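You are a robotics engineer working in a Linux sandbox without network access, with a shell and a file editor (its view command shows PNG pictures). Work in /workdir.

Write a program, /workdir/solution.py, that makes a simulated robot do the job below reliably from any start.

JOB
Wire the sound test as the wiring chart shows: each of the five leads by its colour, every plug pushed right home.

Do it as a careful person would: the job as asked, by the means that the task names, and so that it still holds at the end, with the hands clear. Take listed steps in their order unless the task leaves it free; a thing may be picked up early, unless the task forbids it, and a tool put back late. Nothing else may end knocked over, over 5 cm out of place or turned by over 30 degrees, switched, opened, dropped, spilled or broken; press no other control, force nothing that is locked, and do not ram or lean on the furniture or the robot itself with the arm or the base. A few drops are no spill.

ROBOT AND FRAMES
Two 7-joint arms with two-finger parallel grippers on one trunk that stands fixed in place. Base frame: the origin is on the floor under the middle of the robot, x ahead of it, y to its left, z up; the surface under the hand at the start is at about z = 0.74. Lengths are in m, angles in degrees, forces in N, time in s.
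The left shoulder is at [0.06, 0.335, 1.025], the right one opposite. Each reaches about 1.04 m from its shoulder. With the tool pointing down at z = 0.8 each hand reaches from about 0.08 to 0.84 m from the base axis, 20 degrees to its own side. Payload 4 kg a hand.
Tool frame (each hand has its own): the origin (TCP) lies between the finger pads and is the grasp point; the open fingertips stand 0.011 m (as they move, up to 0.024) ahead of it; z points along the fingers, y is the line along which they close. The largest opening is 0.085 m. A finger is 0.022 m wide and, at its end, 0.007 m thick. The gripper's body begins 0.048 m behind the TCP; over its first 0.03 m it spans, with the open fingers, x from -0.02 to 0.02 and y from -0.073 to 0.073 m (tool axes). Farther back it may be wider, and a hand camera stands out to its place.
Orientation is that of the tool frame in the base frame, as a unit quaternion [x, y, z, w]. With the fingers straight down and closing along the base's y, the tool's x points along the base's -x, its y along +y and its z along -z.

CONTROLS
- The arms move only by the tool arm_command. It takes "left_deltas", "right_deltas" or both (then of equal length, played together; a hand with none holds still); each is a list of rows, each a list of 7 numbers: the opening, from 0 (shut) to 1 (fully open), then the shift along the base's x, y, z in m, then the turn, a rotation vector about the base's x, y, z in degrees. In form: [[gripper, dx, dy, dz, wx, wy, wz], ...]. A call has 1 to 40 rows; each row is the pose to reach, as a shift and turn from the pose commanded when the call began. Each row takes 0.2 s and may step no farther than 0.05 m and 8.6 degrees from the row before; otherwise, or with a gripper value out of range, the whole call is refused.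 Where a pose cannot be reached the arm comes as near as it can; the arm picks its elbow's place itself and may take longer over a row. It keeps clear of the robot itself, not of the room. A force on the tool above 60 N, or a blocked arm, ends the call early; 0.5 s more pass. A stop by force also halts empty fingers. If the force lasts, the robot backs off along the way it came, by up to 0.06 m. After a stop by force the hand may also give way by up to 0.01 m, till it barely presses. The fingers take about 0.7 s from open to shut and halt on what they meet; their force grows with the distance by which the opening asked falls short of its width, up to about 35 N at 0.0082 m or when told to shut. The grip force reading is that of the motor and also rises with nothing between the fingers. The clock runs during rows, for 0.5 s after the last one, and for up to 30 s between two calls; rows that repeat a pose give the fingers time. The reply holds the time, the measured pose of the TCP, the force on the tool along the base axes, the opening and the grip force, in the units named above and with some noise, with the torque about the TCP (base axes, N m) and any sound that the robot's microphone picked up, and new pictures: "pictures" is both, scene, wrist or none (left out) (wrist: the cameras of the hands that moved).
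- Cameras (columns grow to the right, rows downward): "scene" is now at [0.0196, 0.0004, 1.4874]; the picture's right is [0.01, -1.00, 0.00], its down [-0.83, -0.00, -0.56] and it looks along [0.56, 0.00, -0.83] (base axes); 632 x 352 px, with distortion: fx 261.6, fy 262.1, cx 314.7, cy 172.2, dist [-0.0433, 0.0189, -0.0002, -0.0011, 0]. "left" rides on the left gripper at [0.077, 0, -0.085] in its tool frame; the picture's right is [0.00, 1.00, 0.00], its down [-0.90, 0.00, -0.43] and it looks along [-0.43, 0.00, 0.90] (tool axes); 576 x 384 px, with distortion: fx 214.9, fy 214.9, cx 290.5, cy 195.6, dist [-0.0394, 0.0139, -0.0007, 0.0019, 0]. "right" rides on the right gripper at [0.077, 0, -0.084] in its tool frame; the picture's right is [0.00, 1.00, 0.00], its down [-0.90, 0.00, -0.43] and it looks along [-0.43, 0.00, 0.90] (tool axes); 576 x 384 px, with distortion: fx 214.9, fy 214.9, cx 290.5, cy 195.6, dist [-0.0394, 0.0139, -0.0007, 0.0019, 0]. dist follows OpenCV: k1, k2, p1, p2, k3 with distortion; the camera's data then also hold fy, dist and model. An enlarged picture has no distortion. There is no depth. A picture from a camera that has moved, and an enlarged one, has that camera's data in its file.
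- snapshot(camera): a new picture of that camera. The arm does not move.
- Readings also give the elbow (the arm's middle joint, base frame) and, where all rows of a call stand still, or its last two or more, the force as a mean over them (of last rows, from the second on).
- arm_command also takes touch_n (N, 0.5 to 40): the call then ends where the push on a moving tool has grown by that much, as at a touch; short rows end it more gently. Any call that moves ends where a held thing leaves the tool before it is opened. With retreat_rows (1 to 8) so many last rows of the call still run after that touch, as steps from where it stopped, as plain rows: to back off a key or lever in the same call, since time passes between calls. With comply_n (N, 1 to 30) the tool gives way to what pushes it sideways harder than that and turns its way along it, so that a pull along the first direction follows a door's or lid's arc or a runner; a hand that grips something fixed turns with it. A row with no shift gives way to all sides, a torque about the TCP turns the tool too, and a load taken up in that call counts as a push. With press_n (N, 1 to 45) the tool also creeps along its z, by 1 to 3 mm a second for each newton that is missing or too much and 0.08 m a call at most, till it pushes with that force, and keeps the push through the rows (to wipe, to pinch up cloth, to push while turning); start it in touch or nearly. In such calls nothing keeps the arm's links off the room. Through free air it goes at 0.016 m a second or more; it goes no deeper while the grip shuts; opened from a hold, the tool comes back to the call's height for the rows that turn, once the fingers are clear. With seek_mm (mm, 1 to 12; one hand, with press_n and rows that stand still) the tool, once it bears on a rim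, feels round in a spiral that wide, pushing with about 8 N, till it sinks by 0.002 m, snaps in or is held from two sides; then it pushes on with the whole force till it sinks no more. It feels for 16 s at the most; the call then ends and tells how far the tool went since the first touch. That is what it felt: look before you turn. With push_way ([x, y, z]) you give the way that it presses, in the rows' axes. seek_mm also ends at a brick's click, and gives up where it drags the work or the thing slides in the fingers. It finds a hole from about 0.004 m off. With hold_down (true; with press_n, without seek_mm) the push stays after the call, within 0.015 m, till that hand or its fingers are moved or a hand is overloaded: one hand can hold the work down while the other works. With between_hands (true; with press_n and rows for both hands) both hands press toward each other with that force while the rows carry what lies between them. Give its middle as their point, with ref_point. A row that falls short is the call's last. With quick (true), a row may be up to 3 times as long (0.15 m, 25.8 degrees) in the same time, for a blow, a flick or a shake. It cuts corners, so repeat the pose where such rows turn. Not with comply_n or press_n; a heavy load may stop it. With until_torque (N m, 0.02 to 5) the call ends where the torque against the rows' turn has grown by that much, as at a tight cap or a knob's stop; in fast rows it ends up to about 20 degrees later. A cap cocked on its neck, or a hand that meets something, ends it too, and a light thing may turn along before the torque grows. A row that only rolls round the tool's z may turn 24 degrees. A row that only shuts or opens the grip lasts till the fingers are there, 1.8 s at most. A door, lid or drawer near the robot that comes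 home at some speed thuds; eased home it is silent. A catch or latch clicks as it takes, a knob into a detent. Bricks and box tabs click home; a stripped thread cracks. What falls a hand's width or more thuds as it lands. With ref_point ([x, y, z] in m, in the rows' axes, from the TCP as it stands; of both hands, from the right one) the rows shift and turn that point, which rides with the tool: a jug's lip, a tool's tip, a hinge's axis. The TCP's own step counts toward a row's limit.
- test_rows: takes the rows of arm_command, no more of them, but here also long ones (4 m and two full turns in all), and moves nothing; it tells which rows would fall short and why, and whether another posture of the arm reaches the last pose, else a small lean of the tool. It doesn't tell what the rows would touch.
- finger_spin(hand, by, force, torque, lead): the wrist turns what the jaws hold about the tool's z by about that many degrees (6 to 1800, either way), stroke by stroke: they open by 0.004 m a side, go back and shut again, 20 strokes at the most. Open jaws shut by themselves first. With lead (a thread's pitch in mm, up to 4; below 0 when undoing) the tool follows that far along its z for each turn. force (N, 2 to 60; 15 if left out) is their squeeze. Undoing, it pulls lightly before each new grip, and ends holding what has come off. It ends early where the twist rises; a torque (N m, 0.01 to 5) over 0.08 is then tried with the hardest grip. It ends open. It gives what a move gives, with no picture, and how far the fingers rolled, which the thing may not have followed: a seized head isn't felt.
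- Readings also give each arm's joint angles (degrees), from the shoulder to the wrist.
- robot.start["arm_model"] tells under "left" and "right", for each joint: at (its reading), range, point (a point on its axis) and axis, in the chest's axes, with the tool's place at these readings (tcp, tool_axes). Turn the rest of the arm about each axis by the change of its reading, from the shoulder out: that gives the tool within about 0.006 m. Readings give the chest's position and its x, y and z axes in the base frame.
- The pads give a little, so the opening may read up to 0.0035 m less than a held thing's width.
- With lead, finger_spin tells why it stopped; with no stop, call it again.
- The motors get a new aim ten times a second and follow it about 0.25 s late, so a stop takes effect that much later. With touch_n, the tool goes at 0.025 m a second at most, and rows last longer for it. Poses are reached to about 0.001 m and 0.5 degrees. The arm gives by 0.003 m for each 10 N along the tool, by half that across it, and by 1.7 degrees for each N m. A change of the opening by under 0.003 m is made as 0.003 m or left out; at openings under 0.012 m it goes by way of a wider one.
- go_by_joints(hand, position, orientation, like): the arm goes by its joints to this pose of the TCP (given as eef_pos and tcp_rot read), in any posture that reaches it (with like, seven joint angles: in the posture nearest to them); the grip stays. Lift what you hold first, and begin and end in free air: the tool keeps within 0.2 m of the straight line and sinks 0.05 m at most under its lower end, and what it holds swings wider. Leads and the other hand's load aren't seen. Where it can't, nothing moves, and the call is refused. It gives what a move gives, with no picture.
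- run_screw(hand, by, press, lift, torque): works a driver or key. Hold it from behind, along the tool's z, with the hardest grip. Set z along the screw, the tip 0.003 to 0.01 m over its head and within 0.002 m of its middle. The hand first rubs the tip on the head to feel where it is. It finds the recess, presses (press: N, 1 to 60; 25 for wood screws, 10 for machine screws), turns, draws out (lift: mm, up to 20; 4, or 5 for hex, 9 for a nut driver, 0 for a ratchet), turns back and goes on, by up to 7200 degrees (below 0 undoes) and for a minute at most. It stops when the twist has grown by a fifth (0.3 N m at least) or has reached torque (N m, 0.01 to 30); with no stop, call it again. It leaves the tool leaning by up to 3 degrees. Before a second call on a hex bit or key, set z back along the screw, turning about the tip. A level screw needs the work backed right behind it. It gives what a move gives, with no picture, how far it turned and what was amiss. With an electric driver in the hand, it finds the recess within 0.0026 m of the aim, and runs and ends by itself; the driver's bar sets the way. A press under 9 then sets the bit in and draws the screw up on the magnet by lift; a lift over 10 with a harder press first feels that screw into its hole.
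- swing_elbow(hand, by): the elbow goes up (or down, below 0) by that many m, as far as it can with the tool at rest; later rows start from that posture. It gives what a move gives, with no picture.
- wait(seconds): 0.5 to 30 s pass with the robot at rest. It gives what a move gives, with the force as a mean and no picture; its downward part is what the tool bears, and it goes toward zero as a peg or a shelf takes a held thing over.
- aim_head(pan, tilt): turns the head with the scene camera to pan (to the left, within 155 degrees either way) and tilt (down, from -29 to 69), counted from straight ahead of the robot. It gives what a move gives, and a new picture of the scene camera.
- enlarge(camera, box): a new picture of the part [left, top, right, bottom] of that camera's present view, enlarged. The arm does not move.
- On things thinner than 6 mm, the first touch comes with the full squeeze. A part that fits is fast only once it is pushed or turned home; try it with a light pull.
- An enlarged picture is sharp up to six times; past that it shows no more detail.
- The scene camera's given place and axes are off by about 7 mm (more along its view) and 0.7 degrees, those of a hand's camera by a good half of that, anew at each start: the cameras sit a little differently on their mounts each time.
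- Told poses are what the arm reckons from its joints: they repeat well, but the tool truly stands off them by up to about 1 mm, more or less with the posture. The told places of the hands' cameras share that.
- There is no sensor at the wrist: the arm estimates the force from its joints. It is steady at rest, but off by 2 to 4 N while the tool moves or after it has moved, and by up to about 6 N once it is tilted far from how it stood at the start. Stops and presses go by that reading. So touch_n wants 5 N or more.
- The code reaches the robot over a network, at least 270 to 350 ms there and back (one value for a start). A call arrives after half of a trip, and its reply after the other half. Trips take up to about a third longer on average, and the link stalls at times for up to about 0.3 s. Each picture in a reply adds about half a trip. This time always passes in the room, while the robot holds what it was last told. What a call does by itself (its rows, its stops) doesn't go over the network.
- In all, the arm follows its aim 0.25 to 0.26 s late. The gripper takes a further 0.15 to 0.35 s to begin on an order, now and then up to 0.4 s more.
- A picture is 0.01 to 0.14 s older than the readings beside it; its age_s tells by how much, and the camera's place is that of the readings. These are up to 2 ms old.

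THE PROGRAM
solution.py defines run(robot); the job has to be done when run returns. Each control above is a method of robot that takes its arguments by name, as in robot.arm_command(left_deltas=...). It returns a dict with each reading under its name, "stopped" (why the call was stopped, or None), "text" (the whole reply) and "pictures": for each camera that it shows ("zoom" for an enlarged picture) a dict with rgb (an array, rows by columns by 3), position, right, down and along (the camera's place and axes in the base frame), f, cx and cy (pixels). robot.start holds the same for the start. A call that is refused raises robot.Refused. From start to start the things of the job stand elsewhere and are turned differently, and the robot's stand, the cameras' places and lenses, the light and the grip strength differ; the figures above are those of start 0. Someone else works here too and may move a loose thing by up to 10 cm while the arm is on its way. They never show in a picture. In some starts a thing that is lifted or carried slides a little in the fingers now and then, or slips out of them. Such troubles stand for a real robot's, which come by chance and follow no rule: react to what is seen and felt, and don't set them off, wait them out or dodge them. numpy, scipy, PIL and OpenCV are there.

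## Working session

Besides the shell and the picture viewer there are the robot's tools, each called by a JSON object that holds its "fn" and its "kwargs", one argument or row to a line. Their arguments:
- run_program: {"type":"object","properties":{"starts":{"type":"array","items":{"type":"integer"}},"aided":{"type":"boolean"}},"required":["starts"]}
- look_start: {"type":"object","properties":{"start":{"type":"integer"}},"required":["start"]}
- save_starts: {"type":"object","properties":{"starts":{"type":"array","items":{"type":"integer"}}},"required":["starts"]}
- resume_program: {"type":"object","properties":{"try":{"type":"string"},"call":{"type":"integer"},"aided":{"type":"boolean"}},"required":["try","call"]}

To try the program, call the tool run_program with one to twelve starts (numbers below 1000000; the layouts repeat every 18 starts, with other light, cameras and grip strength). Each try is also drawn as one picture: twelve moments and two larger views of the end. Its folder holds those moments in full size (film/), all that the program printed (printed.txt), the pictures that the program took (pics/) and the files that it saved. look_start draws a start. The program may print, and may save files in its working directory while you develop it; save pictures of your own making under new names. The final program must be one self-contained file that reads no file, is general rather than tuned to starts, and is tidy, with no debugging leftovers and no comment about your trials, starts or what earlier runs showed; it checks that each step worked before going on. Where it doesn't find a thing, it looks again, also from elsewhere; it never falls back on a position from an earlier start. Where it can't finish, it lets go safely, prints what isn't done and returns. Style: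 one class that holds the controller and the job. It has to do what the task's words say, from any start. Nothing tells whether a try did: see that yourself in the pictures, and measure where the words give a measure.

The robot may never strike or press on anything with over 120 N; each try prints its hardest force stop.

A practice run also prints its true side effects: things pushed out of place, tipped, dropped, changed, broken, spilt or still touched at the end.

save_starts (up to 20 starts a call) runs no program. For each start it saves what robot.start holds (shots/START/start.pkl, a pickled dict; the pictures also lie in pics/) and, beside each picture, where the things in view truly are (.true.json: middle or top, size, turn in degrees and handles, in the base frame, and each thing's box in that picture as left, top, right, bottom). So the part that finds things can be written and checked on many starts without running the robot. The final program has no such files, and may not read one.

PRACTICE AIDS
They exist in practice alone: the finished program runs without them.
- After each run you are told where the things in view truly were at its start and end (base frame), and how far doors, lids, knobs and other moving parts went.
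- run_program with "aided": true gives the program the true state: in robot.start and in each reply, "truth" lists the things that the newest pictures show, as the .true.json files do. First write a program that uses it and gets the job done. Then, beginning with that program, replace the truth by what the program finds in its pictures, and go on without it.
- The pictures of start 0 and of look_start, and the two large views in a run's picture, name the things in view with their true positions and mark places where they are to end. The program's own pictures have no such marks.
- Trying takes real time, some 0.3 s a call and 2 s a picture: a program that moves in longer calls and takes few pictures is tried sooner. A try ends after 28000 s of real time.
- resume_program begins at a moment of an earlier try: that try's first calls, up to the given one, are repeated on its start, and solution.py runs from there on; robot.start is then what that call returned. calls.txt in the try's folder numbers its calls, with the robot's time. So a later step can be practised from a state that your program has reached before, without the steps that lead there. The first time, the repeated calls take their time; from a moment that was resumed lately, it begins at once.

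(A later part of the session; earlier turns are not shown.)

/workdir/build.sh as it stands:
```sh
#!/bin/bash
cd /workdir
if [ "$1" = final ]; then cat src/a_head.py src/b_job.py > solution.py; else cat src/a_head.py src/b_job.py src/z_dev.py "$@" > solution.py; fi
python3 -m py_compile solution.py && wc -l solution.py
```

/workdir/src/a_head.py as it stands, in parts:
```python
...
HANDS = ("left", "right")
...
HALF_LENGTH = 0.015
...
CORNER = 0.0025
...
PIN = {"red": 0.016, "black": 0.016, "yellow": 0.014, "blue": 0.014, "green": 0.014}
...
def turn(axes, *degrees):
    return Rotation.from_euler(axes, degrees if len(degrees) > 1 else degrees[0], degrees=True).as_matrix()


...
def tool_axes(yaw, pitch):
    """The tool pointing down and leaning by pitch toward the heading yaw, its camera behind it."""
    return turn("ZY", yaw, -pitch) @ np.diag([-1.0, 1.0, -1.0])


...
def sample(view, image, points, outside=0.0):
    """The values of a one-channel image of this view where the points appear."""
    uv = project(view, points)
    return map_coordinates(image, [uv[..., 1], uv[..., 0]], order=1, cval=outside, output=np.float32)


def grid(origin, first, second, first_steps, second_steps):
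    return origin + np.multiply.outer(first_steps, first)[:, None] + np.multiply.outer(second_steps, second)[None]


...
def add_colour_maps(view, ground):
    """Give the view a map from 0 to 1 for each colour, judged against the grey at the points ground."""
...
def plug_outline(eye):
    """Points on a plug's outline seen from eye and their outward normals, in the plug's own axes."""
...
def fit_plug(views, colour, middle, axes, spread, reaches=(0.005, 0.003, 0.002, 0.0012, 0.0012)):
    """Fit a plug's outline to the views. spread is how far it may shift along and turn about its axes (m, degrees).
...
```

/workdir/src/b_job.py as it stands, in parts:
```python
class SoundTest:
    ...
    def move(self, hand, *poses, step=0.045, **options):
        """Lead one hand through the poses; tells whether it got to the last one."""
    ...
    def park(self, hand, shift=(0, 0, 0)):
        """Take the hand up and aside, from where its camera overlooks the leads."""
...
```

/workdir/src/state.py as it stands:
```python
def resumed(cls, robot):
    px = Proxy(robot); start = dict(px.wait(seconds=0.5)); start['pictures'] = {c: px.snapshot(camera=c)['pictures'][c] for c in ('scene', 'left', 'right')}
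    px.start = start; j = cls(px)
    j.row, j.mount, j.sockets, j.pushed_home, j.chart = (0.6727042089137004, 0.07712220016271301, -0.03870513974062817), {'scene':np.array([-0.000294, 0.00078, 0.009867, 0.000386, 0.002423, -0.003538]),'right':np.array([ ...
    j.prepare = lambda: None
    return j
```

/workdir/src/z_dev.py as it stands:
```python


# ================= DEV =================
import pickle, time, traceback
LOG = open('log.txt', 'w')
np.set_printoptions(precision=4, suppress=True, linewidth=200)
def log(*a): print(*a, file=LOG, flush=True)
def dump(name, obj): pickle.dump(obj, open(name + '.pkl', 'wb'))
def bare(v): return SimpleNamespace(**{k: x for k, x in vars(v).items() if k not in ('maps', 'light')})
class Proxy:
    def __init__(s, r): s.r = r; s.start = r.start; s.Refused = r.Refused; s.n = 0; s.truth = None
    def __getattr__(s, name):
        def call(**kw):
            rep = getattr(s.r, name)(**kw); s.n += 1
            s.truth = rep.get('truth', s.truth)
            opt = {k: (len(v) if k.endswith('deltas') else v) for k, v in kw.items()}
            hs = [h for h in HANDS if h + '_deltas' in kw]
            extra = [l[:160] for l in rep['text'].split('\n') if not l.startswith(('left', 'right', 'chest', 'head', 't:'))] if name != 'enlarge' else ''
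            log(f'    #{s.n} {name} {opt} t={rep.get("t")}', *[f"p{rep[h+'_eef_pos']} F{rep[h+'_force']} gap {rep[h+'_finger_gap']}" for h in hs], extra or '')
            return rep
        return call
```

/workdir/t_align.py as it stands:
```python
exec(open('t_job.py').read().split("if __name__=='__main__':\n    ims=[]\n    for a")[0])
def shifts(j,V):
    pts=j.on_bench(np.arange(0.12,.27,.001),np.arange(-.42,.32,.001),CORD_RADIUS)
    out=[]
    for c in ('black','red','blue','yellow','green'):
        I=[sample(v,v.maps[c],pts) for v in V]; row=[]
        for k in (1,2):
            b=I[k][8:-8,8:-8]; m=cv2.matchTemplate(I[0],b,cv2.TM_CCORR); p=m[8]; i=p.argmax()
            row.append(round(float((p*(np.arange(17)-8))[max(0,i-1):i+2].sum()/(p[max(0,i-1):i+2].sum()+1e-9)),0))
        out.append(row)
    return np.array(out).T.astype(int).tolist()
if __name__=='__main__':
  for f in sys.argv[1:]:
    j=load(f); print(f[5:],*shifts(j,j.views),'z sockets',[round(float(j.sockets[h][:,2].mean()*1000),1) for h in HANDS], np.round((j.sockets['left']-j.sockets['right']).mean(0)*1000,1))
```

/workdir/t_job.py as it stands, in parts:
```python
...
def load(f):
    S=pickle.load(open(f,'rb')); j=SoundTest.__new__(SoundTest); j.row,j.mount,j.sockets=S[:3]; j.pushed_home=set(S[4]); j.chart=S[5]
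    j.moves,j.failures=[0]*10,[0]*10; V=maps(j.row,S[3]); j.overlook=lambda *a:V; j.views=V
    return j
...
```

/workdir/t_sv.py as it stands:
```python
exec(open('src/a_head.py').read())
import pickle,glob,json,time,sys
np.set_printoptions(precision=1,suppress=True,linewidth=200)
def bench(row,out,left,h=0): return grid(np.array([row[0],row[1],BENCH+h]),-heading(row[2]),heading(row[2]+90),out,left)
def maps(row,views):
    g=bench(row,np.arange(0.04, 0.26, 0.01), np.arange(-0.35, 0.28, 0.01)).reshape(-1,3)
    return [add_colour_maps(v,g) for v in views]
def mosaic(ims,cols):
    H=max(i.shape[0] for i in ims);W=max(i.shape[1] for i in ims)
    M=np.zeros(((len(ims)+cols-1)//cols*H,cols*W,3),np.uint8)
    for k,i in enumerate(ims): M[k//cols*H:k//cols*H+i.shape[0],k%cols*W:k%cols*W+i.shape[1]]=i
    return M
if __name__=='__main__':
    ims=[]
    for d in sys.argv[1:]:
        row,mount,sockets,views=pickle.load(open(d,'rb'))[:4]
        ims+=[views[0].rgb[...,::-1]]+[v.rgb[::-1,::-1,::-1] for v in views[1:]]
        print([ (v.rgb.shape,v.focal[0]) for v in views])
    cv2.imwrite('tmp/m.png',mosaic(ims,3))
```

```bash
cd /workdir && ls runs/019_start38 | grep -v pkl; grep -n "^ *\(85\|86\|87\|126\|127\)\b" runs/019_start38/calls.txt | cut -c1-600; head -c 1500 runs/019_start38/calls.txt; sed -n 1,30p runs/019_start38/log.txt | cut -c1-250
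```

```text
calls.txt
film
film.png
log.txt
pics
printed.txt
solution.py
85:85 173.7 s arm_command
86:86 175.9 s arm_command
87:87 177.1 s arm_command
126:126 248.5 s arm_command
127:127 249.5 s arm_command
1 1.9 s arm_command
2 5.8 s arm_command
3 7.2 s aim_head
4 8.7 s enlarge
5 11.3 s arm_command
6 13.0 s arm_command
7 15.4 s arm_command
8 18.8 s arm_command
9 21.4 s arm_command
10 25.4 s arm_command
11 28.4 s arm_command
12 30.2 s arm_command
13 32.6 s arm_command
14 35.9 s arm_command
15 38.5 s arm_command
16 42.8 s arm_command
17 43.1 s enlarge
18 43.8 s enlarge
19 44.2 s enlarge
20 44.7 s enlarge
21 50.2 s arm_command
22 50.5 s enlarge
23 52.5 s arm_command
24 55.7 s arm_command
25 57.3 s arm_command
26 60.6 s arm_command
27 61.0 s enlarge
28 63.5 s arm_command
29 67.2 s arm_command
30 68.6 s arm_command
31 70.2 s arm_command
32 72.7 s arm_command
33 72.9 s enlarge
34 73.4 s enlarge
35 73.9 s enlarge
36 79.1 s arm_command
37 79.3 s enlarge
38 81.3 s arm_command
39 84.5 s arm_command
40 86.1 s arm_command
41 89.3 s arm_command
42 89.7 s enlarge
43 92.2 s arm_command
44 95.9 s arm_command
45 97.3 s arm_command
46 99.1 s arm_command
47 101.9 s arm_command
48 102.2 s enlarge
49 102.7 s enlarge
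50 103.2 s enlarge
51 108.7 s arm_command
52 109.0 s enlarge
53 111.0 s arm_command
54 114.1 s arm_command
55 115.5 s arm_command
56 118.9 s arm_command
57 119.2 s enlarge
58 121.9 s arm_command
59 125.7 s arm_command
60 127.1 s arm_command
61 128.7 s arm_command
62 131.3 s arm_command
63 131.6 s enlarge
64 132.1 s enlarge
65 132.5 s enlarge
66 137.5 s arm_command
67 137.8 s enlarge
68 139.8 s arm_command
69 142.9 s arm_command
70 144.5 s arm_command
71 148.3 s arm_command
72 148.6 s en    #1 arm_command {'left_deltas': 6} t=1.9 p[0.3593, 0.3997, 0.9999] F[1.4, -2.3, 0.1] gap 0.0852 
    #2 arm_command {'right_deltas': 10} t=5.8 p[0.3598, -0.4003, 0.9998] F[1.9, 2.2, -0.5] gap 0.0852 
    #3 aim_head {'pan': 0, 'tilt': 50} t=7.2 
    #4 enlarge {'camera': 'scene', 'box': [187, 59, 389, 145]} t=None 
    #5 arm_command {'left_deltas': 8, 'pictures': 'wrist'} t=11.3 p[0.4859, 0.2529, 0.8605] F[0.7, -0.1, 0.2] gap 0.0852 
    #6 arm_command {'left_deltas': 4, 'pictures': 'wrist'} t=13.0 p[0.5254, 0.2527, 0.8147] F[-0.3, -0.8, -0.4] gap 0.0852 
    #7 arm_command {'left_deltas': 7, 'pictures': 'wrist'} t=15.4 p[0.4943, 0.1492, 0.8303] F[0.1, 1.1, -0.1] gap 0.0852 
    #8 arm_command {'left_deltas': 12, 'pictures': 'wrist'} t=18.8 p[0.4958, 0.1962, 0.8293] F[-0.8, -1.0, 0.3] gap 0.0852 
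    #9 arm_command {'left_deltas': 8, 'pictures': 'wrist'} t=21.4 p[0.5033, 0.0829, 0.8302] F[0.1, 0.5, -0.2] gap 0.0852 
    #10 arm_command {'left_deltas': 12} t=25.4 p[0.4336, 0.3752, 1.0] F[3.4, -1.8, 0.4] gap 0.0852 
    #11 arm_command {'right_deltas': 11, 'pictures': 'wrist'} t=28.4 p[0.4823, -0.0866, 0.8601] F[0.1, 1.7, -0.4] gap 0.0852 
    #12 arm_command {'right_deltas': 4, 'pictures': 'wrist'} t=30.2 p[0.5226, -0.0879, 0.8144] F[0.7, 1.6, 1.6] gap 0.0852 
    #13 arm_command {'right_deltas': 7, 'pictures': 'wrist'} t=32.6 p[0.4935, 0.0159, 0.8302] F[1.4, 1.0, 1.0] gap 0.0852 
    #14 arm_command {'right_deltas': 12, 'pictures': 'wrist'} t=35.9 p[0.4927, -0.0307, 0.8304] F[0.4, 1.1, -0.5] gap 0.0852 
    #15 arm_command {'right_deltas': 8, 'pictures': 'wrist'} t=38.5 p[0.5041, 0.0829, 0.8302] F[-0.1, 0.6, 0.1] gap 0.0852 
    #16 arm_command {'right_deltas': 13} t=42.8 p[0.4335, -0.2849, 0.9998] F[0.8, 3.3, -0.6] gap 0.0852 
    #17 enlarge {'camera': 'scene', 'box': [199, 153, 387, 211]} t=None 
    #18 enlarge {'camera': 'scene', 'box': [169, 183, 434, 268]} t=None 
    #19 enlarge {'camera': 'left', 'box': [129, 35, 449, 246]} t=None 
    #20 enlarge {'camera': 'right', 'box': [106, 32, 451, 251]} t=None 
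  loose: red0(94,148,-12 0.88) red3(106,95,-12 0.88) black1(97,261,4 0.89) black2(96,207,4 0.91) yellow4(75,-111,-28 0.83) yellow8(112,-153,-32 0.82) blue5(66,31,8 0.88) blue6(60,-21,4 0.86) green7(130,-239,-4 0.94) green9(133,-293,-4 0.95)
STEP 1 green 9 seat None
    #21 arm_command {'right_deltas': 8} t=50.2 p[0.4223, -0.2144, 0.8426] F[2.2, 2.0, 1.5] gap 0.0261 
    #22 enlarge {'camera': 'right', 'box': [237, 132, 344, 215]} t=None 
FIT green mid [ 0.4383 -0.2156  0.7489] moved [-0.9  0.   2.4] rot [-0.2  3.7  0.7] match 0.97 true-est [ 0.7  0.7 -1.9] yaw -3.0 tilt 90
    #23 arm_command {'right_deltas': 5} t=52.5 p[0.4245, -0.2154, 0.8157] F[-0.1, 1.7, 1.1] gap 0.0261 
    #24 arm_command {'right_deltas': 12, 'touch_n': 8} t=55.7 p[0.433, -0.215, 0.7686] F[-1.4, 1.7, 0.7] gap 0.0261 
    #25 arm_command {'right_deltas': 1} t=57.3 p[0.4331, -0.215, 0.7687] F[-1.1, 1.2, 0.7] gap 0.0135 
PICK right ok shift=-2 yaw=-3 seats=True offset=-0.0 gap=26.0 entry=None tips=2.5 spare=28.8 room=41.0 
    #26 arm_command {'right_deltas': 13} t=60.6 p[0.5216, -0.2103, 0.8004] F[0.0, 0.7, 0.1] gap 0.0135 
```

```bash
cd /workdir && cat src/state.py | cut -c1-300; cat src/y_res.py src/y_exp2.py mkstate.py; sed -n '/#121 /,/STEP 8/p' runs/019_start38/log.txt | cut -c1-200; python3 - <<'E'
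import pickle
d=pickle.load(open('/workdir/shots/0/start.pkl','rb')) if __import__('os').path.exists('/workdir/shots/0/start.pkl') else None
if d:
    for h in ('left','right'):
        m=d['arm_model'][h]
        print(h, m)
E
```

```text
def resumed(cls, robot):
    px = Proxy(robot); start = dict(px.wait(seconds=0.5)); start['pictures'] = {c: px.snapshot(camera=c)['pictures'][c] for c in ('scene', 'left', 'right')}
    px.start = start; j = cls(px)
    j.row, j.mount, j.sockets, j.pushed_home, j.chart = (0.6727042089137004, 0.07712220016271301, -0.03870513974062817), {'scene':np.array([-0.000294, 0.00078, 0.009867, 0.000386, 0.002423, -0.003538]),'right':np.array([-0.001884, 0.000434, -0.002526, 0.000312, -0.005618, -0.000627]),'left':np.array
    j.prepare = lambda: None
    return j
def run(robot): go(resumed(Dev, robot))
def run(robot):
    global JOB
    j = JOB = resumed(Dev, robot); r = j.robot
    try:
        for rnd in range(2):
            plugs = j.survey(); log([(p.colour, p.middle, p.yaw) for p in plugs])
            p = [q for q in plugs if q.colour == ('yellow', 'green')[rnd]][0]
            seen = j.inspect('right', p)
            if seen: p.middle, p.yaw = seen[0], yaw_of(seen[1][:, 0])
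            way = heading(p.yaw + 90) if rnd == 0 else -heading(0)
            yaw = p.yaw if rnd == 0 else -30
            place = p.middle + 0.001 * way * (rnd == 0) + 0.006 * heading(yaw); top = p.middle[2] + HALF_WIDTH - BENCH
            ax = tool_axes(yaw, 10); at = tcp_over(place, yaw, top)
            j.set_gap('right', 0)
            j.move('right', (at - 0.05 * ax[:, 2], ax), (at - 0.002 * ax[:, 2], ax), step=0.02)
            j.move('right', (at + 0.005 * ax[:, 2], ax), step=0.002, touch_n=5)
            log('touch at', j.pose('right')[0] - at)
            j.command({'right': [[0, *(way * 0.003 * max(k, 0)), 0, 0, 0] for k in range(-5, 11)]}, press_n=7, pictures='wrist')
            j.withdraw('right')
        plugs = j.survey(); log([(p.colour, p.middle, p.yaw) for p in plugs])
    except Exception: log(traceback.format_exc()); print(traceback.format_exc()[-300:])
# mkstate.py surveyN.pkl -> src/state.py (literal state for resume_program)
import pickle,sys,numpy as np
S=pickle.load(open(sys.argv[1],'rb'))
f=lambda d:'{'+','.join(f'{k!r}:np.array({np.round(v,6).tolist()})' for k,v in d.items())+'}'
open('src/state.py','w').write(f'''
def resumed(cls, robot):
    px = Proxy(robot); start = dict(px.wait(seconds=0.5)); start['pictures'] = {{c: px.snapshot(camera=c)['pictures'][c] for c in ('scene', 'left', 'right')}}
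    px.start = start; j = cls(px)
    j.row, j.mount, j.sockets, j.pushed_home, j.chart = {tuple(map(float,S[0]))}, {f(S[1])}, {f(S[2])}, {set(map(int,S[4])) or "set()"}, {S[5]}
    j.prepare = lambda: None
    return j
''')
    #121 arm_command {'left_deltas': 5} t=239.2 p[0.5465, 0.0438, 0.8407] F[0.8, 0.1, -1.2] gap 0.0225 
    #122 arm_command {'left_deltas': 12} t=242.3 p[0.422, 0.3726, 1.0] F[2.9, -1.2, 1.3] gap 0.0852 
    #123 enlarge {'camera': 'scene', 'box': [169, 183, 434, 268]} t=None 
    #124 enlarge {'camera': 'left', 'box': [128, 46, 447, 251]} t=None 
    #125 enlarge {'camera': 'right', 'box': [112, 47, 449, 257]} t=None 
  loose: red0(93,148,-12 0.90) black1(97,261,4 0.90) black2(96,206,0 0.91) yellow4(73,-112,-20 0.82) blue6(63,-66,4 0.86)
STEP 8 yellow 4 seat None
left {'at': [-0.99, 15.07, -33.61, 79.55, 8.29, 87.84, 147.96], 'range': [[-175.0, 175.0], [-126.0, 126.0], [-175.0, 175.0], [2.0, 145.0], [-175.0, 175.0], [-117.0, 117.0], [-175.0, 175.0]], 'point': [[0.06, 0.33, -0.1284], [0.0599, 0.3354, 0.0], [0.1145, 0.3427, 0.2031], [0.1659, 0.3383, 0.4072], [0.3392, 0.2225, 0.4002], [0.4288, 0.1662, 0.3962], [0.4287, 0.1661, 0.2288]], 'axis': [[0.0, 0.0, -1.0], [-0.0173, 0.9999, 0.0], [0.26, 0.0045, 0.9656], [0.52, 0.8419, -0.1439], [0.8473, -0.5298, -0.0378], [0.5302, 0.8479, 0.0002], [0.0, 0.0002, -1.0]], 'slides': [False, False, False, False, False, False, False], 'tcp': [0.4287, 0.1661, 0.0867], 'tool_axes': [[-1.0, -0.0003, 0.0], [-0.0003, 1.0, 0.0002], [0.0, 0.0002, -1.0]]}
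right {'at': [1.5, 21.36, -39.35, 80.58, 13.44, 82.71, 139.47], 'range': [[-175.0, 175.0], [-126.0, 126.0], [-175.0, 175.0], [2.0, 145.0], [-175.0, 175.0], [-117.0, 117.0], [-175.0, 175.0]], 'point': [[0.06, -0.33, -0.1284], [0.0601, -0.3354, 0.0], [0.1369, -0.3397, 0.1959], [0.2096, -0.3329, 0.3933], [0.3628, -0.1935, 0.3687], [0.4425, -0.125, 0.3554], [0.4425, -0.1247, 0.1879]], 'axis': [[0.0, 0.0, 1.0], [-0.0262, 0.9997, 0.0], [-0.3641, -0.0095, -0.9313], [-0.6105, 0.7576, 0.231], [-0.7534, -0.6455, 0.1254], [-0.6505, 0.7595, 0.0005], [-0.0008, -0.0013, 1.0]], 'slides': [False, False, False, False, False, False, False], 'tcp': [0.4426, -0.1245, 0.0459], 'tool_axes': [[-1.0, -0.0009, -0.0008], [-0.0009, 1.0, 0.0013], [0.0008, 0.0013, -1.0]]}
```

```bash
cd /workdir && python3 mkstate.py runs/019_start38/survey8.pkl && cat > src/y_exp4.py <<'E'
def run(robot):
    global JOB
    j = JOB = resumed(Dev, robot); r = j.robot
    try:
        log('J', j.reading['left_joint angles'], j.reading['left_elbow'], j.reading['right_joint angles'], j.reading['right_elbow'])
        ax = tool_axes(-20, 10); goal = np.array([0.485, -0.03, 0.88])
        rows = j.rows('left', [(goal, ax)], 0.045)
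        t = robot.test_rows(left_deltas=rows.tolist()); log(t.keys()); log(t['text'])
        j.move('left', (goal, ax)); log(j.reading['text']); log(j.reading['stopped']); log(j.reading.keys())
        rows = j.rows('left', [(goal, ax)], 0.045)
        t = robot.test_rows(left_deltas=rows.tolist()); log(t['text'])
        j.reading = robot.swing_elbow(hand='left', by=-0.1); log(j.reading['text'])
        j.move('left', (goal, ax)); log(j.reading['text'])
        j.park('left'); log(j.reading['text'])
    except Exception: log(traceback.format_exc()); print(traceback.format_exc()[-300:])
E
./build.sh src/y_dev.py src/state.py src/y_exp4.py
```

```text
1320 solution.py
```

{"fn": "resume_program", "kwargs": {
  "try": "019_start38",
  "call": 122,
  "aided": true
}}

```text
start 38: the program ran to its end; ended at 254 s after 10 calls; force stops 0; side effects: none; picture: runs/020_start38/film.png
truly, at the start (base frame, m): red lead middle [0.355, 0.227, 0.743]; red plug middle [0.482, 0.225, 0.747], turned -103.0 degrees; red plug middle [0.47, 0.172, 0.747], turned -103.0 degrees; black lead middle [0.354, 0.31, 0.743]; black plug middle [0.478, 0.338, 0.747], turned -89.0 degrees; black plug middle [0.478, 0.284, 0.747], turned -89.0 degrees; yellow lead middle [0.38, 0.013, 0.743]; yellow plug middle [0.499, -0.035, 0.747], turned -122.0 degrees; yellow plug middle [0.463, -0.076, 0.747], turned -122.0 degrees; blue lead middle [0.388, 0.075, 0.744]; blue plug middle [0.507, 0.109, 0.747], turned -84.0 degrees; blue plug middle [0.514, 0.057, 0.747], turned -88.0 degrees; green lead middle [0.32, -0.181, 0.743]; green plug middle [0.444, -0.161, 0.747], turned -93.0 degrees; green plug middle [0.441, -0.215, 0.747], turned -93.0 degrees; pressure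 peg middle [0.434, -0.4, 0.769], turned -90.0 degrees
truly, at the end (base frame, m): red lead middle [0.407, 0.171, 0.752]; red plug middle [0.482, 0.225, 0.747], turned -103.0 degrees; red plug middle [0.56, 0.145, 0.78], turned -90.0 degrees; black lead middle [0.354, 0.31, 0.743]; black plug middle [0.478, 0.338, 0.747], turned -89.0 degrees; black plug middle [0.478, 0.284, 0.747], turned -89.0 degrees; yellow lead middle [0.415, -0.083, 0.751]; yellow plug middle [0.501, -0.035, 0.747], turned -111.0 degrees; yellow plug middle [0.559, -0.127, 0.78], turned -90.0 degrees; blue lead middle [0.419, 0.05, 0.752]; blue plug middle [0.559, 0.045, 0.78], turned -90.0 degrees; blue plug middle [0.51, 0.012, 0.747], turned -88.0 degrees; green lead middle [0.441, -0.145, 0.761]; green plug middle [0.559, -0.077, 0.78], turned -90.0 degrees; green plug middle [0.559, -0.21, 0.78], turned -90.0 degrees; pressure peg middle [0.434, -0.4, 0.769], turned -90.0 degrees
```

```bash
cd /workdir && cut -c1-400 runs/020_start38/log.txt
```

```text
    #1 wait {'seconds': 0.5} t=243.7 
    #2 snapshot {'camera': 'scene'} t=None ['taken']
    #3 snapshot {'camera': 'left'} t=None ['taken']
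    #4 snapshot {'camera': 'right'} t=None ['taken']
J [113.4, -84.0, 52.3, 101.3, 50.1, 100.7, 128.5] [0.2329, 0.7111, 1.0741] [-68.9, 48.5, -89.4, 104.7, 18.3, 64.7, 157.9] [0.161, -0.6239, 1.3089]
dict_keys(['stopped', 'text', 'left hand would fall short', 'truth', 'pictures'])
left hand would fall short: row 10, 11, 12 (row 10: joint 1 at its end (1 is at the shoulder); short by 0.035 m and 3.0 degrees; another posture of the arm reaches the last pose)
    #5 arm_command {'left_deltas': 12} t=248.5 p[0.4815, 0.0037, 0.89] F[0.4, -0.2, -0.1] gap 0.0852 
t: 248.5
left_eef_pos: [0.4815, 0.0037, 0.89]
left_tcp_rot: [0.158, 0.983, -0.04, 0.079]
left_force: [0.4, -0.2, -0.1]
left_ft_torque: [0.18, 0.11, 0.11]
left_finger_gap: 0.0852
left_grasp_force: 0.0
left_joint angles: [175.3, -62.8, 94.1, 95.4, 71.4, 77.8, 108.7]
left_elbow: [0.4307, 0.348, 1.2229]
left hand out of reach, approached as far as the arm can: row 10 (row 10: joint 1 at its end (1 is at the shoulder); short by 0.035 m and 3.0 degrees)
right_eef_pos: [0.421, -0.2874, 0.9996]
right_tcp_rot: [0.001, 0.958, 0.286, -0.003]
right_force: [-1.3, 2.2, 0.1]
right_ft_torque: [-0.07, -0.16, 0.01]
right_finger_gap: 0.0849
right_grasp_force: 0.0
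right_joint angles: [-68.9, 48.5, -89.4, 104.7, 18.3, 64.7, 157.9]
right_elbow: [0.161, -0.6238, 1.308]
left joints allow a turn about the tool's z of: [70.0, -280.0]
chest position: [0.0, -0.0001, 1.0248]
chest axes: [[1.0, 0.0, 0.0], [0.0, 1.0, 0.0], [0.0, 0.0, 1.0]]
head pan, tilt: [0.0, 50.0]
None
dict_keys(['stopped', 'text', 't', 'left_eef_pos', 'left_tcp_rot', 'left_force', 'left_ft_torque', 'left_finger_gap', 'left_grasp_force', 'left_joint angles', 'left_elbow', 'left hand out of reach, approached as far as the arm can', 'right_eef_pos', 'right_tcp_rot', 'right_force', 'right_ft_torque', 'right_finger_gap', 'right_grasp_force', 'right_joint angles', 'right_elbow', "left joints allow a 
left hand would fall short: row 1, 2, 3 (row 1: joint 1 at its end (1 is at the shoulder); short by 0.035 m and 3.0 degrees; another posture of the arm reaches the last pose)
t: 250.0
left_eef_pos: [0.4814, 0.0036, 0.8898]
left_tcp_rot: [0.158, 0.983, -0.04, 0.079]
left_force: [0.2, -0.5, 1.1]
left_ft_torque: [0.24, 0.06, 0.06]
left_finger_gap: 0.0852
left_grasp_force: 0.0
left_joint angles: [175.3, -66.0, 90.2, 95.4, 74.3, 81.7, 107.4]
left_elbow: [0.441, 0.3501, 1.2021]
left hand out of reach, approached as far as the arm can: row 1
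right_eef_pos: [0.4209, -0.2875, 0.9996]
right_tcp_rot: [0.001, 0.958, 0.286, -0.003]
right_force: [-1.2, 2.3, 0.0]
right_ft_torque: [-0.06, -0.15, 0.01]
right_finger_gap: 0.0849
right_grasp_force: 0.0
right_joint angles: [-69.0, 48.5, -89.4, 104.7, 18.3, 64.7, 157.9]
right_elbow: [0.161, -0.6239, 1.3087]
chest position: [0.0, -0.0001, 1.0248]
chest axes: [[1.0, 0.0, 0.0], [0.0, 1.0, 0.0], [0.0, 0.0, 1.0]]
head pan, tilt: [0.0, 50.0]
    #6 arm_command {'left_deltas': 3} t=251.0 p[0.4815, 0.0035, 0.8901] F[0.2, -0.4, 1.1] gap 0.0852 
t: 251.0
left_eef_pos: [0.4815, 0.0035, 0.8901]
left_tcp_rot: [0.158, 0.983, -0.04, 0.079]
left_force: [0.2, -0.4, 1.1]
left_ft_torque: [0.22, 0.05, 0.06]
left_finger_gap: 0.0852
left_grasp_force: 0.1
left_joint angles: [175.3, -65.9, 90.2, 95.4, 74.3, 81.7, 107.4]
left_elbow: [0.441, 0.3501, 1.2021]
left hand out of reach, approached as far as the arm can: row 1 (row 1: joint 1 at its end (1 is at the shoulder); short by 0.035 m and 3.0 degrees)
right_eef_pos: [0.4209, -0.2875, 0.9996]
right_tcp_rot: [0.001, 0.958, 0.286, -0.003]
right_force: [-1.2, 2.3, 0.1]
right_ft_torque: [-0.07, -0.15, 0.01]
right_finger_gap: 0.0849
right_grasp_force: 0.2
right_joint angles: [-69.0, 48.5, -89.4, 104.7, 18.3, 64.7, 157.9]
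right_elbow: [0.161, -0.6239, 1.3087]
left joints allow a turn about the tool's z of: [70.0, -280.0]
chest position: [0.0, -0.0001, 1.0248]
chest axes: [[1.0, 0.0, 0.0], [0.0, 1.0, 0.0], [0.0, 0.0, 1.0]]
head pan, tilt: [0.0, 50.0]
    #7 arm_command {'left_deltas': 11} t=254.0 p[0.4215, 0.3722, 0.9997] F[3.0, -0.9, 1.7] gap 0.0852 
t: 254.0
left_eef_pos: [0.4215, 0.3722, 0.9997]
left_tcp_rot: [0.0, 0.959, -0.282, -0.002]
left_force: [3.0, -0.9, 1.7]
left_mean force: [2.67, -0.18, 1.87]
left_ft_torque: [0.4, 0.34, -0.11]
left_finger_gap: 0.0852
left_grasp_force: 0.0
left_joint angles: [110.4, -79.9, 57.9, 101.2, 46.8, 96.0, 133.0]
left_elbow: [0.212, 0.7141, 1.104]
right_eef_pos: [0.421, -0.2874, 0.9996]
right_tcp_rot: [0.001, 0.958, 0.286, -0.003]
right_force: [-0.9, 1.8, 1.3]
right_mean force: [-0.92, 2.35, 1.37]
right_ft_torque: [-0.07, -0.07, 0.05]
right_finger_gap: 0.0849
right_grasp_force: 0.1
right_joint angles: [-69.0, 48.5, -89.4, 104.7, 18.3, 64.7, 157.9]
right_elbow: [0.161, -0.6239, 1.3087]
left joints allow a turn about the tool's z of: [60.0, -360.0]
chest position: [0.0, -0.0001, 1.0248]
chest axes: [[1.0, 0.0001, 0.0], [-0.0001, 1.0, 0.0], [0.0, 0.0, 1.0]]
head pan, tilt: [0.0, 50.0]
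```

```bash
cd /workdir && python3 - <<'E'
s=open('src/z_dev.py').read()
s=s.replace("""gap {rep[h+'_finger_gap']}" for h in hs], extra or '')""","""gap {rep[h+'_finger_gap']} J{np.round(rep[h+'_joint angles']).astype(int).tolist()}" for h in hs], extra or '')""")
s=s.replace("""hs = [h for h in HANDS if h + '_deltas' in kw]""","""hs = [h for h in HANDS if (h + '_deltas' in kw or kw.get('hand') == h) and h + '_eef_pos' in rep]""")
s=s.replace("""if not l.startswith(('left', 'right', 'chest', 'head', 't:'))]""","""if not l.startswith(('left_', 'right_', 'left joints', 'right joints', 'chest', 'head', 't:'))]""")
s=s.replace("l[:160]","l[:220]")
open('src/z_dev.py','w').write(s)
E
cat > src/y_exp4.py <<'E'
def run(robot):
    global JOB
    j = JOB = resumed(Dev, robot); r = j.robot
    try:
        for like in ([-69, 48, -89, 105, 18, 65, 158], [-45, 40, -70, 95, 18, 70, 150]):
            try:
                j.reading = r.go_by_joints(hand='left', position=j.reading['left_eef_pos'], orientation=j.reading['left_tcp_rot'], like=like)
                log(j.reading['left_elbow'])
            except robot.Refused as e: log('REFUSED', e)
        for y, yaw in ((-0.03, -20), (-0.1, -40), (0.3, 0), (-0.15, 0), (0.1, 60)):
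            j.move('left', (np.array([0.485, y, 0.88]), tool_axes(yaw, 10))); log(j.reading['left_elbow'])
            j.park('left'); log(j.reading['left_elbow'])
    except Exception: log(traceback.format_exc()); print(traceback.format_exc()[-300:])
E
./build.sh src/y_dev.py src/state.py src/y_exp4.py
```

```text
1318 solution.py
```

{"fn": "resume_program", "kwargs": {
  "try": "019_start38",
  "call": 122,
  "aided": true
}}

```text
start 38: the program ran to its end; ended at 288 s after 16 calls; force stops 0; side effects: none; picture: runs/021_start38/film.png
truly, at the start (base frame, m): red lead middle [0.355, 0.227, 0.743]; red plug middle [0.482, 0.225, 0.747], turned -103.0 degrees; red plug middle [0.47, 0.172, 0.747], turned -103.0 degrees; black lead middle [0.354, 0.31, 0.743]; black plug middle [0.478, 0.338, 0.747], turned -89.0 degrees; black plug middle [0.478, 0.284, 0.747], turned -89.0 degrees; yellow lead middle [0.38, 0.013, 0.743]; yellow plug middle [0.499, -0.035, 0.747], turned -122.0 degrees; yellow plug middle [0.463, -0.076, 0.747], turned -122.0 degrees; blue lead middle [0.388, 0.075, 0.744]; blue plug middle [0.507, 0.109, 0.747], turned -84.0 degrees; blue plug middle [0.514, 0.057, 0.747], turned -88.0 degrees; green lead middle [0.32, -0.181, 0.743]; green plug middle [0.444, -0.161, 0.747], turned -93.0 degrees; green plug middle [0.441, -0.215, 0.747], turned -93.0 degrees; pressure peg middle [0.434, -0.4, 0.769], turned -90.0 degrees
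truly, at the end (base frame, m): red lead middle [0.407, 0.171, 0.752]; red plug middle [0.482, 0.225, 0.747], turned -103.0 degrees; red plug middle [0.56, 0.145, 0.78], turned -90.0 degrees; black lead middle [0.354, 0.31, 0.743]; black plug middle [0.478, 0.338, 0.747], turned -89.0 degrees; black plug middle [0.478, 0.284, 0.747], turned -89.0 degrees; yellow lead middle [0.415, -0.083, 0.751]; yellow plug middle [0.501, -0.035, 0.747], turned -111.0 degrees; yellow plug middle [0.559, -0.127, 0.78], turned -90.0 degrees; blue lead middle [0.419, 0.05, 0.752]; blue plug middle [0.559, 0.045, 0.78], turned -90.0 degrees; blue plug middle [0.51, 0.012, 0.747], turned -88.0 degrees; green lead middle [0.441, -0.145, 0.761]; green plug middle [0.559, -0.077, 0.78], turned -90.0 degrees; green plug middle [0.559, -0.21, 0.78], turned -90.0 degrees; pressure peg middle [0.434, -0.4, 0.769], turned -90.0 degrees
```

```bash
cd /workdir && cut -c1-400 runs/021_start38/log.txt
```

```text
    #1 wait {'seconds': 0.5} t=243.7 
    #2 snapshot {'camera': 'scene'} t=None ['taken']
    #3 snapshot {'camera': 'left'} t=None ['taken']
    #4 snapshot {'camera': 'right'} t=None ['taken']
    #5 go_by_joints {'hand': 'left', 'position': [0.422, 0.3726, 0.9998], 'orientation': [0.0, 0.959, -0.283, 0.002], 'like': [-69, 48, -89, 105, 18, 65, 158]} t=254.8 p[0.4215, 0.373, 0.9994] F[3.5, -0.3, 0.3] gap 0.0852 J[-76, 53, -90, 98, 22, 74, 165] 
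[0.129, 0.6551, 1.283]
    #6 go_by_joints {'hand': 'left', 'position': [0.4215, 0.373, 0.9994], 'orientation': [-0.002, 0.959, -0.283, 0.001], 'like': [-45, 40, -70, 95, 18, 70, 150]} t=255.8 p[0.4215, 0.373, 0.9993] F[3.6, -0.2, 0.6] gap 0.0852 J[-76, 54, -90, 98, 22, 75, 164] 
[0.1302, 0.658, 1.2791]
    #7 arm_command {'left_deltas': 12} t=259.0 p[0.4847, -0.0299, 0.88] F[-0.9, -1.8, -0.2] gap 0.0852 J[13, 48, -54, 87, 50, 60, 121] 
[0.3632, 0.2679, 1.3101]
    #8 arm_command {'left_deltas': 12} t=262.2 p[0.4217, 0.3726, 1.0005] F[3.5, -1.5, 0.1] gap 0.0852 J[-76, 57, -94, 98, 26, 76, 160] 
[0.1351, 0.6711, 1.2611]
    #9 arm_command {'left_deltas': 13} t=265.6 p[0.4852, -0.1002, 0.8795] F[-0.9, -0.3, 0.3] gap 0.0852 J[18, 55, -59, 77, 54, 66, 139] 
[0.3892, 0.2321, 1.268]
    #10 arm_command {'left_deltas': 13} t=269.1 p[0.4225, 0.3724, 1.0002] F[2.7, -1.6, 1.0] gap 0.0852 J[-76, 57, -94, 98, 25, 76, 161] 
[0.1349, 0.67, 1.261]
    #11 arm_command {'left_deltas': 7} t=271.2 p[0.485, 0.2999, 0.8797] F[-0.2, 0.5, 1.0] gap 0.0852 J[-39, 39, -66, 113, 53, 50, 126] 
[0.2591, 0.501, 1.354]
    #12 arm_command {'left_deltas': 7} t=273.4 p[0.4217, 0.373, 1.0001] F[3.6, 0.4, 0.7] gap 0.0852 J[-76, 57, -94, 98, 26, 76, 161] 
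[0.1349, 0.6731, 1.258]
    #13 arm_command {'left_deltas': 15} t=277.2 p[0.4848, -0.1504, 0.8798] F[0.6, -0.6, 1.5] gap 0.0852 J[34, 56, -46, 62, 48, 73, 103] 
[0.354, 0.1429, 1.2609]
    #14 arm_command {'left_deltas': 15} t=281.0 p[0.4221, 0.3721, 0.9999] F[1.2, -1.5, 1.9] gap 0.0852 J[-76, 56, -94, 98, 25, 76, 161] 
[0.1349, 0.669, 1.263]
    #15 arm_command {'left_deltas': 12} t=284.3 p[0.485, 0.0998, 0.8805] F[0.6, 0.5, 2.2] gap 0.0852 J[11, 40, -38, 92, 38, 63, 57] 
[0.3229, 0.2839, 1.35]
    #16 arm_command {'left_deltas': 12} t=287.7 p[0.4218, 0.3732, 0.9995] F[2.6, -1.1, 2.1] gap 0.0852 J[-75, 58, -95, 98, 27, 77, 159] 
[0.138, 0.6749, 1.2531]
```

```bash
cd /workdir && cat t_hall.py; cat t_hfit.py; cat t_hstat.py; cat t_cal2.py; ls runs/019*/hold*.pkl | wc -l; ls runs/014*/hold*.pkl | wc -l; nproc
```

```text
exec(open('t_sv.py').read().split("if __name__")[0])
rng=np.random.default_rng(0); R={}
files=[a for a in sys.argv[1:] if a.endswith('pkl')]
for a in sys.argv[1:]:
    if '=' in a: exec(a)
for f in files:
    v,hold,at,axes,truth,socket=pickle.load(open(f,'rb'))
    if not truth: continue
    m=at+axes@hold.middle; a=axes@hold.ahead; F=np.c_[a,axes[:,1],np.cross(a,axes[:,1])]
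    add_colour_maps(v,grid(m,a,axes[:,1],np.linspace(-.04,-.025,4),np.linspace(-.025,.025,11)))
    t=min([t for t in truth if t['name']==hold.colour+' plug'],key=lambda t:np.linalg.norm(t['centre']-m)); tl=np.radians(t['tilt']-90)
    d=np.array([np.cos(tl),0,np.sin(tl)]); P=PIN[hold.colour]; tip=t['centre']-d*(P-.01)/2+d*(.015+P)
    for k in range(5 if hold.colour=="black" else 2):
        m0=m+(k>0)*F@(rng.uniform(-1,1,3)*[.005,0,.004]); F0=F@turn('y',(k>0)*rng.uniform(-10,10))
        t0=time.time(); m2,F2,match=fit_held_plug(v,hold.colour,m0,F0); e=(tip-m2-F2[:,0]*(.015+P))*1000
        R.setdefault((hold.colour=='black',k>0),[]).append(np.r_[e,match])
        if abs(e[2])>3.5 or abs(e[0])>5: print(f[5:],k,hold.colour,'match %.2f'%match,'tip',e,'tilt %.1f'%np.degrees(np.arcsin(F2[2,0])),t['tilt']-90)
np.set_printoptions(precision=2)
for k,r in R.items(): r=np.array(r); print('black,slip',k,len(r),'mean',r.mean(0),'sd',r.std(0),'min match',r[:,3].min().round(2))
print(time.time()-t0)
exec(open('t_fit.py').read().split("if __name__=='__main__':\n    ims=[]\n    for f")[0])
ims=[]
for f in sys.argv[1:]:
    v,hold,at,axes,truth,socket=pickle.load(open(f,'rb'))
    m=at+axes@hold.middle; a=axes@hold.ahead; F=np.c_[a,axes[:,1],np.cross(a,axes[:,1])]
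    add_colour_maps(v,grid(m,a,axes[:,1],np.linspace(-.04,-.025,4),np.linspace(-.025,.025,11)))
    t0=time.time()
    m2,F2,match=fit_held_plug(v,hold.colour,m,F)
    t=min([t for t in truth if t['name']==hold.colour+' plug'],key=lambda t:np.linalg.norm(t['centre']-m)); tl=np.radians(t['tilt']-90)
    d=np.array([np.cos(tl),0,np.sin(tl)]); P=PIN[hold.colour]; tm=t['centre']-d*(P-.01)/2
    print(f[5:],hold.colour,'match %.2f'%match,'moved',(m2-m)*1000,'tilt %.1f'%np.degrees(np.arcsin(F2[2,0])),t['tilt']-90,'true-est',(tm-m2)*1000,'tip',(tm+d*(.015+P)-m2-F2[:,0]*(.015+P))*1000,'was',(tm+d*(.015+P)-m-a*(.015+P))*1000)
    im=v.rgb[...,::-1].copy(); draw(v,m2,F2,(255,255,255),im); cv2.drawMarker(im,tuple(project(v,m2+F2[:,0]*(.015+P)).round().astype(int)),(0,255,255),0,8)
    c=project(v,m).astype(int); x0=max(0,c[0]-100)
    im=im[:,x0:x0+200][::-1,::-1].copy(); cv2.putText(im,f[5:],(4,14),0,.4,(0,255,255)); ims.append(im)
cv2.imwrite('tmp/m.png',mosaic(ims,min(8,len(ims))))
import re,sys,numpy as np,collections
D=collections.defaultdict(list)
for d in sys.argv[1:]:
    L=open(d+'/log.txt').read().split('\n'); n=0
    for l in L:
        if l.startswith('STEP'): col=l.split()[2]; n=0; fit=None
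        if l.startswith('FIT'):
            m=re.search(r'rot \[(.*?)\] match (\S+) true-est \[(.*?)\] yaw (\S+) tilt (\S+)',l)
            if m: fit=[float(x) for x in m[3].split()]+[-float(m[1].split()[1]),float(m[5])-90]
        if l.startswith('PICK') and fit and abs(fit[4])<2: D['table',col].append(fit)
        if l.startswith('HOLD'):
            m=re.search(r'match (\S+) .* tilt (\S+) \[.*?\] true-est \[(.*?)\] yaw (\S+) tilt (\S+)',l); n+=1
            if m and l.split()[1]=='True': D['hold%d'%n,col].append([float(x) for x in m[3].split()]+[float(m[2]),float(m[5])-90,float(m[5])-90-float(m[2]),float(m[4]),float(m[1])])
print('true-est xyz | est tilt, true tilt, (true-est, yaw, match)')
for k,v in sorted(D.items()): v=np.array(v); print(k,len(v),v.mean(0).round(1),v.std(0).round(1))
exec(open('t_align.py').read().split("if __name__=='__main__':\n  for f")[0])
import os
def pic(f):
    d=json.load(open(f[:-3]+'json')); d['rgb']=cv2.imread(f)[...,::-1].copy(); return make_view(d)
def calviews(d,h): return [pic(f) for f in sorted(glob.glob(f'{d}/pics/0*_{h}.png'))[1:6]]
def unmount(v,m):
    ax=Rotation.from_rotvec(m[3:]).as_matrix().T@v.axes
    return SimpleNamespace(**{**vars(v),'axes':ax,'origin':v.origin-ax.T@m[:3]})
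if __name__=='__main__':
  for d in sys.argv[1:]:
    j=load(d+'/survey1.pkl'); V=list(j.views); txt=''
    for k,h in enumerate(HANDS):
        fit=fit_mount(calviews(d,h),j.row); V[k+1]=remounted(unmount(V[k+1],j.mount[h]),fit[0])
        x=fit[1][:,0].mean()*1000; y=fit[1][0,1]*1000
        txt+=f' {h[0]} dx {(x-22+25)%50-25:.1f} dy {(y-20+25)%50-25:.1f} dz {fit[1][:,2].mean()*1000-780.3:.1f} miss {fit[3]*1000:.2f} m {np.r_[fit[0][:3]*1000,np.degrees(fit[0][3:])]}'
    print(d[-2:],txt,*shifts(j,V))
123
311
2
```

```bash
cd /workdir && cat > t_h2.py <<'E'
exec(open('t_sv.py').read().split("if __name__")[0])
def fit_held2(view, colour, middle, axes, yr=0.003):
    image = -view.light / 0.3 if colour == "black" else view.maps[colour] / 0.7
    slides = np.mgrid[-0.009:0.0091:0.0005, -yr:yr+1e-4:0.0005, -0.008:0.0081:0.001].reshape(3, -1).T
    cost = 15 * np.linalg.norm(slides * [1, 0.3, 1], axis=1)
    slides = slides @ axes.T
    guesses = []
    for tilt in np.arange(-18, 19, 2):
        frame = axes @ turn("y", tilt)
        rim, normals = plug_outline(frame.T @ (view.origin - middle))
        points, outward = middle + slides[:, None] + rim @ frame.T, 0.0005 * normals @ frame.T
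        contrast = np.clip(sample(view, image, points - outward) - sample(view, image, points + outward), -0.5, 1)
        weights = np.where(np.abs(rim[:, 0]) < HALF_LENGTH - CORNER, 0.6, 1)
        score = contrast @ weights / weights.sum() - cost - 0.005 * abs(tilt)
        guesses.append((score.max(), middle + slides[score.argmax()], frame))
    _, middle, axes = max(guesses, key=lambda guess: guess[0])
    return fit_plug([view], colour, middle, axes, (0.001, 0.0006, 0.001, 0.5, 2, 1.0), (0.0012, 0.0012))
np.set_printoptions(precision=1,suppress=True,linewidth=200)
if __name__=='__main__':
  for f in sys.argv[1:]:
    v,hold,at,axes,truth,socket=pickle.load(open(f,'rb'))
    m=at+axes@hold.middle; a=axes@hold.ahead; F=np.c_[a,axes[:,1],np.cross(a,axes[:,1])]
    add_colour_maps(v,grid(m,a,axes[:,1],np.linspace(-.04,-.025,4),np.linspace(-.025,.025,11)))
    t=min([t for t in truth if t['name']==hold.colour+' plug'],key=lambda t:np.linalg.norm(t['centre']-m)); tl=np.radians(t['tilt']-90)
    d=np.array([np.cos(tl),0,np.sin(tl)]); P=PIN[hold.colour]; tm=t['centre']-d*(P-.01)/2
    txt=f'{f[5:]:28s} {hold.colour:6s} prior err {(tm-m)*1000} tilt {t["tilt"]-90-np.degrees(np.arcsin(a[2])):.0f}'
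    for fn in (fit_held_plug,fit_held2):
        t0=time.time(); m2,F2,match=fn(v,hold.colour,m,F)
        txt+=f' | {match:.2f} err {(tm-m2)*1000} tilt {t["tilt"]-90-np.degrees(np.arcsin(F2[2,0])):.0f} y {(m2-at)@axes[:,1]*1000:.1f}'
    print(txt, '%.1fs'%(time.time()-t0))
E
python3 t_h2.py $(ls -v runs/019_start41/hold*.pkl runs/019_start40/hold*.pkl)
```

```text
019_start40/hold1_2.pkl      yellow prior err [-0.2  0.2 -1.6] tilt 4 | 0.91 err [-3.5 -1.6  0.8] tilt 1 y 1.8 | 0.97 err [-0.8 -1.7 -1.3] tilt 2 y 1.9 1.7s
019_start40/hold2_2.pkl      green  prior err [-0.7 -0.3 -1.7] tilt 4 | 0.94 err [-1.6 -1.7  0.2] tilt -0 y 1.4 | 0.97 err [-0.6 -1.8 -0.8] tilt 1 y 1.4 1.6s
019_start40/hold3_2.pkl      green  prior err [ 0.5 -0.5 -2.1] tilt 4 | 0.97 err [-0.2 -1.7 -1.2] tilt 3 y 1.1 | 0.97 err [ 0.3 -1.7 -1.7] tilt 3 y 1.2 1.6s
019_start40/hold4_2.pkl      red    prior err [ 0.6  0.  -2.4] tilt 7 | 0.97 err [ 0.5  0.  -1.6] tilt 3 y -0.0 | 0.97 err [ 0.5  0.  -1.6] tilt 3 y -0.0 1.6s
019_start40/hold6_2.pkl      blue   prior err [-0.  -0.1 -0.7] tilt 4 | 0.97 err [-0.9 -0.2 -0.5] tilt 1 y 0.2 | 0.97 err [-0.9 -0.2 -0.5] tilt 1 y 0.2 1.6s
019_start40/hold7_2.pkl      yellow prior err [-0.2 -0.8 -1.4] tilt 5 | 0.91 err [-0.7 -2.2 -1.3] tilt 3 y 1.4 | 0.97 err [-0.7 -2.2 -1. ] tilt 0 y 1.4 1.6s
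019_start40/hold8_2.pkl      blue   prior err [-1.1 -0.7 -1.5] tilt 3 | 0.99 err [-4.5 -2.   2.2] tilt -3 y 1.4 | 0.97 err [-2.4 -2.1  0.3] tilt -0 y 1.4 1.6s
019_start40/hold10_2.pkl     black  prior err [-1.  -0.3  0.7] tilt 1 | 0.85 err [-2.1 -0.6  1.2] tilt -2 y 0.3 | 0.84 err [-1.1 -0.6  0.3] tilt -1 y 0.3 1.7s
019_start40/hold12_2.pkl     red    prior err [ 1.  -0.5 -2.1] tilt 3 | 0.97 err [ 0.6 -0.8 -2. ] tilt 2 y 0.3 | 0.97 err [ 0.6 -0.8 -2.1] tilt 2 y 0.3 1.6s
019_start40/hold13_2.pkl     black  prior err [-0.6  0.2  0.2] tilt 2 | 0.84 err [-0.3 -0.1  0.3] tilt 1 y 0.3 | 0.86 err [-0.9 -0.1  0.9] tilt -1 y 0.3 1.6s
019_start41/hold1_2.pkl      red    prior err [ 0.5  0.2 -2.3] tilt 4 | 0.97 err [-0.2 -0.6 -1.7] tilt 1 y 0.7 | 0.97 err [-0.1 -0.6 -1.9] tilt 2 y 0.7 1.7s
019_start41/hold2_2.pkl      blue   prior err [-0.3 -0.4 -1.8] tilt 3 | 0.97 err [-1.2 -0.8 -0.7] tilt 0 y 0.4 | 0.97 err [-1.  -0.8 -1.1] tilt 2 y 0.4 1.7s
019_start41/hold4_2.pkl      yellow prior err [ 0.7  0.4 -1.2] tilt 4 | 0.97 err [-0.5 -0.3 -0.7] tilt 1 y 0.6 | 0.97 err [-0.4 -0.3 -0.8] tilt 1 y 0.6 1.7s
019_start41/hold5_2.pkl      blue   prior err [ 0.6 -0.2 -0.8] tilt 4 | 0.74 err [ 5.9 -1.9 -5.8] tilt 10 y 1.7 | 0.97 err [-0.2 -2.2  0. ] tilt 2 y 2.0 1.6s
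019_start41/hold8_2.pkl      yellow prior err [ 0.7 -0.7 -1.2] tilt 3 | 0.66 err [ 6.7 -2.3 -7.5] tilt 10 y 1.6 | 0.97 err [-0.4 -2.8 -0.8] tilt 1 y 2.1 1.6s
019_start41/hold9_2.pkl      yellow prior err [ 0.6 -0.7 -0.7] tilt 4 | 0.73 err [ 7.3 -2.3 -7.7] tilt 12 y 1.7 | 0.89 err [ 0.2 -2.5 -0.7] tilt 3 y 1.9 1.6s
019_start41/hold17_2.pkl     black  prior err [-0.4 -0.1  0.8] tilt 2 | 0.90 err [-0.9 -0.7 -0.1] tilt 0 y 0.6 | 0.90 err [-0.9 -0.7 -0.2] tilt 0 y 0.6 1.6s
019_start41/hold18_2.pkl     black  prior err [-1.6 -0.   0.1] tilt 1 | 0.87 err [-1.3 -0.7  0.1] tilt -0 y 0.7 | 0.87 err [-1.3 -0.7  0.1] tilt 0 y 0.7 1.7s
019_start41/hold19_2.pkl     red    prior err [ 0.5  0.3 -1.8] tilt 3 | 0.97 err [ 0.5 -0.5 -1.4] tilt 1 y 0.9 | 0.97 err [ 0.6 -0.5 -1.7] tilt 3 y 0.9 1.7s
019_start41/hold20_2.pkl     green  prior err [ 0.3 -0.8 -1. ] tilt 2 | 0.88 err [ 6.4 -2.7 -6.5] tilt 9 y 1.9 | 0.91 err [ 0.8 -2.7 -1.1] tilt 3 y 1.9 1.7s
019_start41/hold21_2.pkl     green  prior err [ 0.4 -0.6  0. ] tilt 1 | 0.76 err [ 7.3 -2.2 -6.1] tilt 5 y 1.6 | 0.94 err [-0.  -2.6 -0.1] tilt -0 y 2.0 1.8s
019_start41/hold22_2.pkl     yellow prior err [ 1.5 -0.6 -1.3] tilt 4 | 0.66 err [ 6.4 -2.  -6.3] tilt 10 y 1.5 | 0.97 err [ 0.7 -2.5 -0.7] tilt 3 y 1.9 1.7s
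019_start41/hold23_2.pkl     yellow prior err [ 0.2 -1.  -1.1] tilt 5 | 0.90 err [ 3.8 -2.6 -4.5] tilt 8 y 1.7 | 0.91 err [ 0.  -2.7 -0.7] tilt 2 y 1.7 1.7s
```

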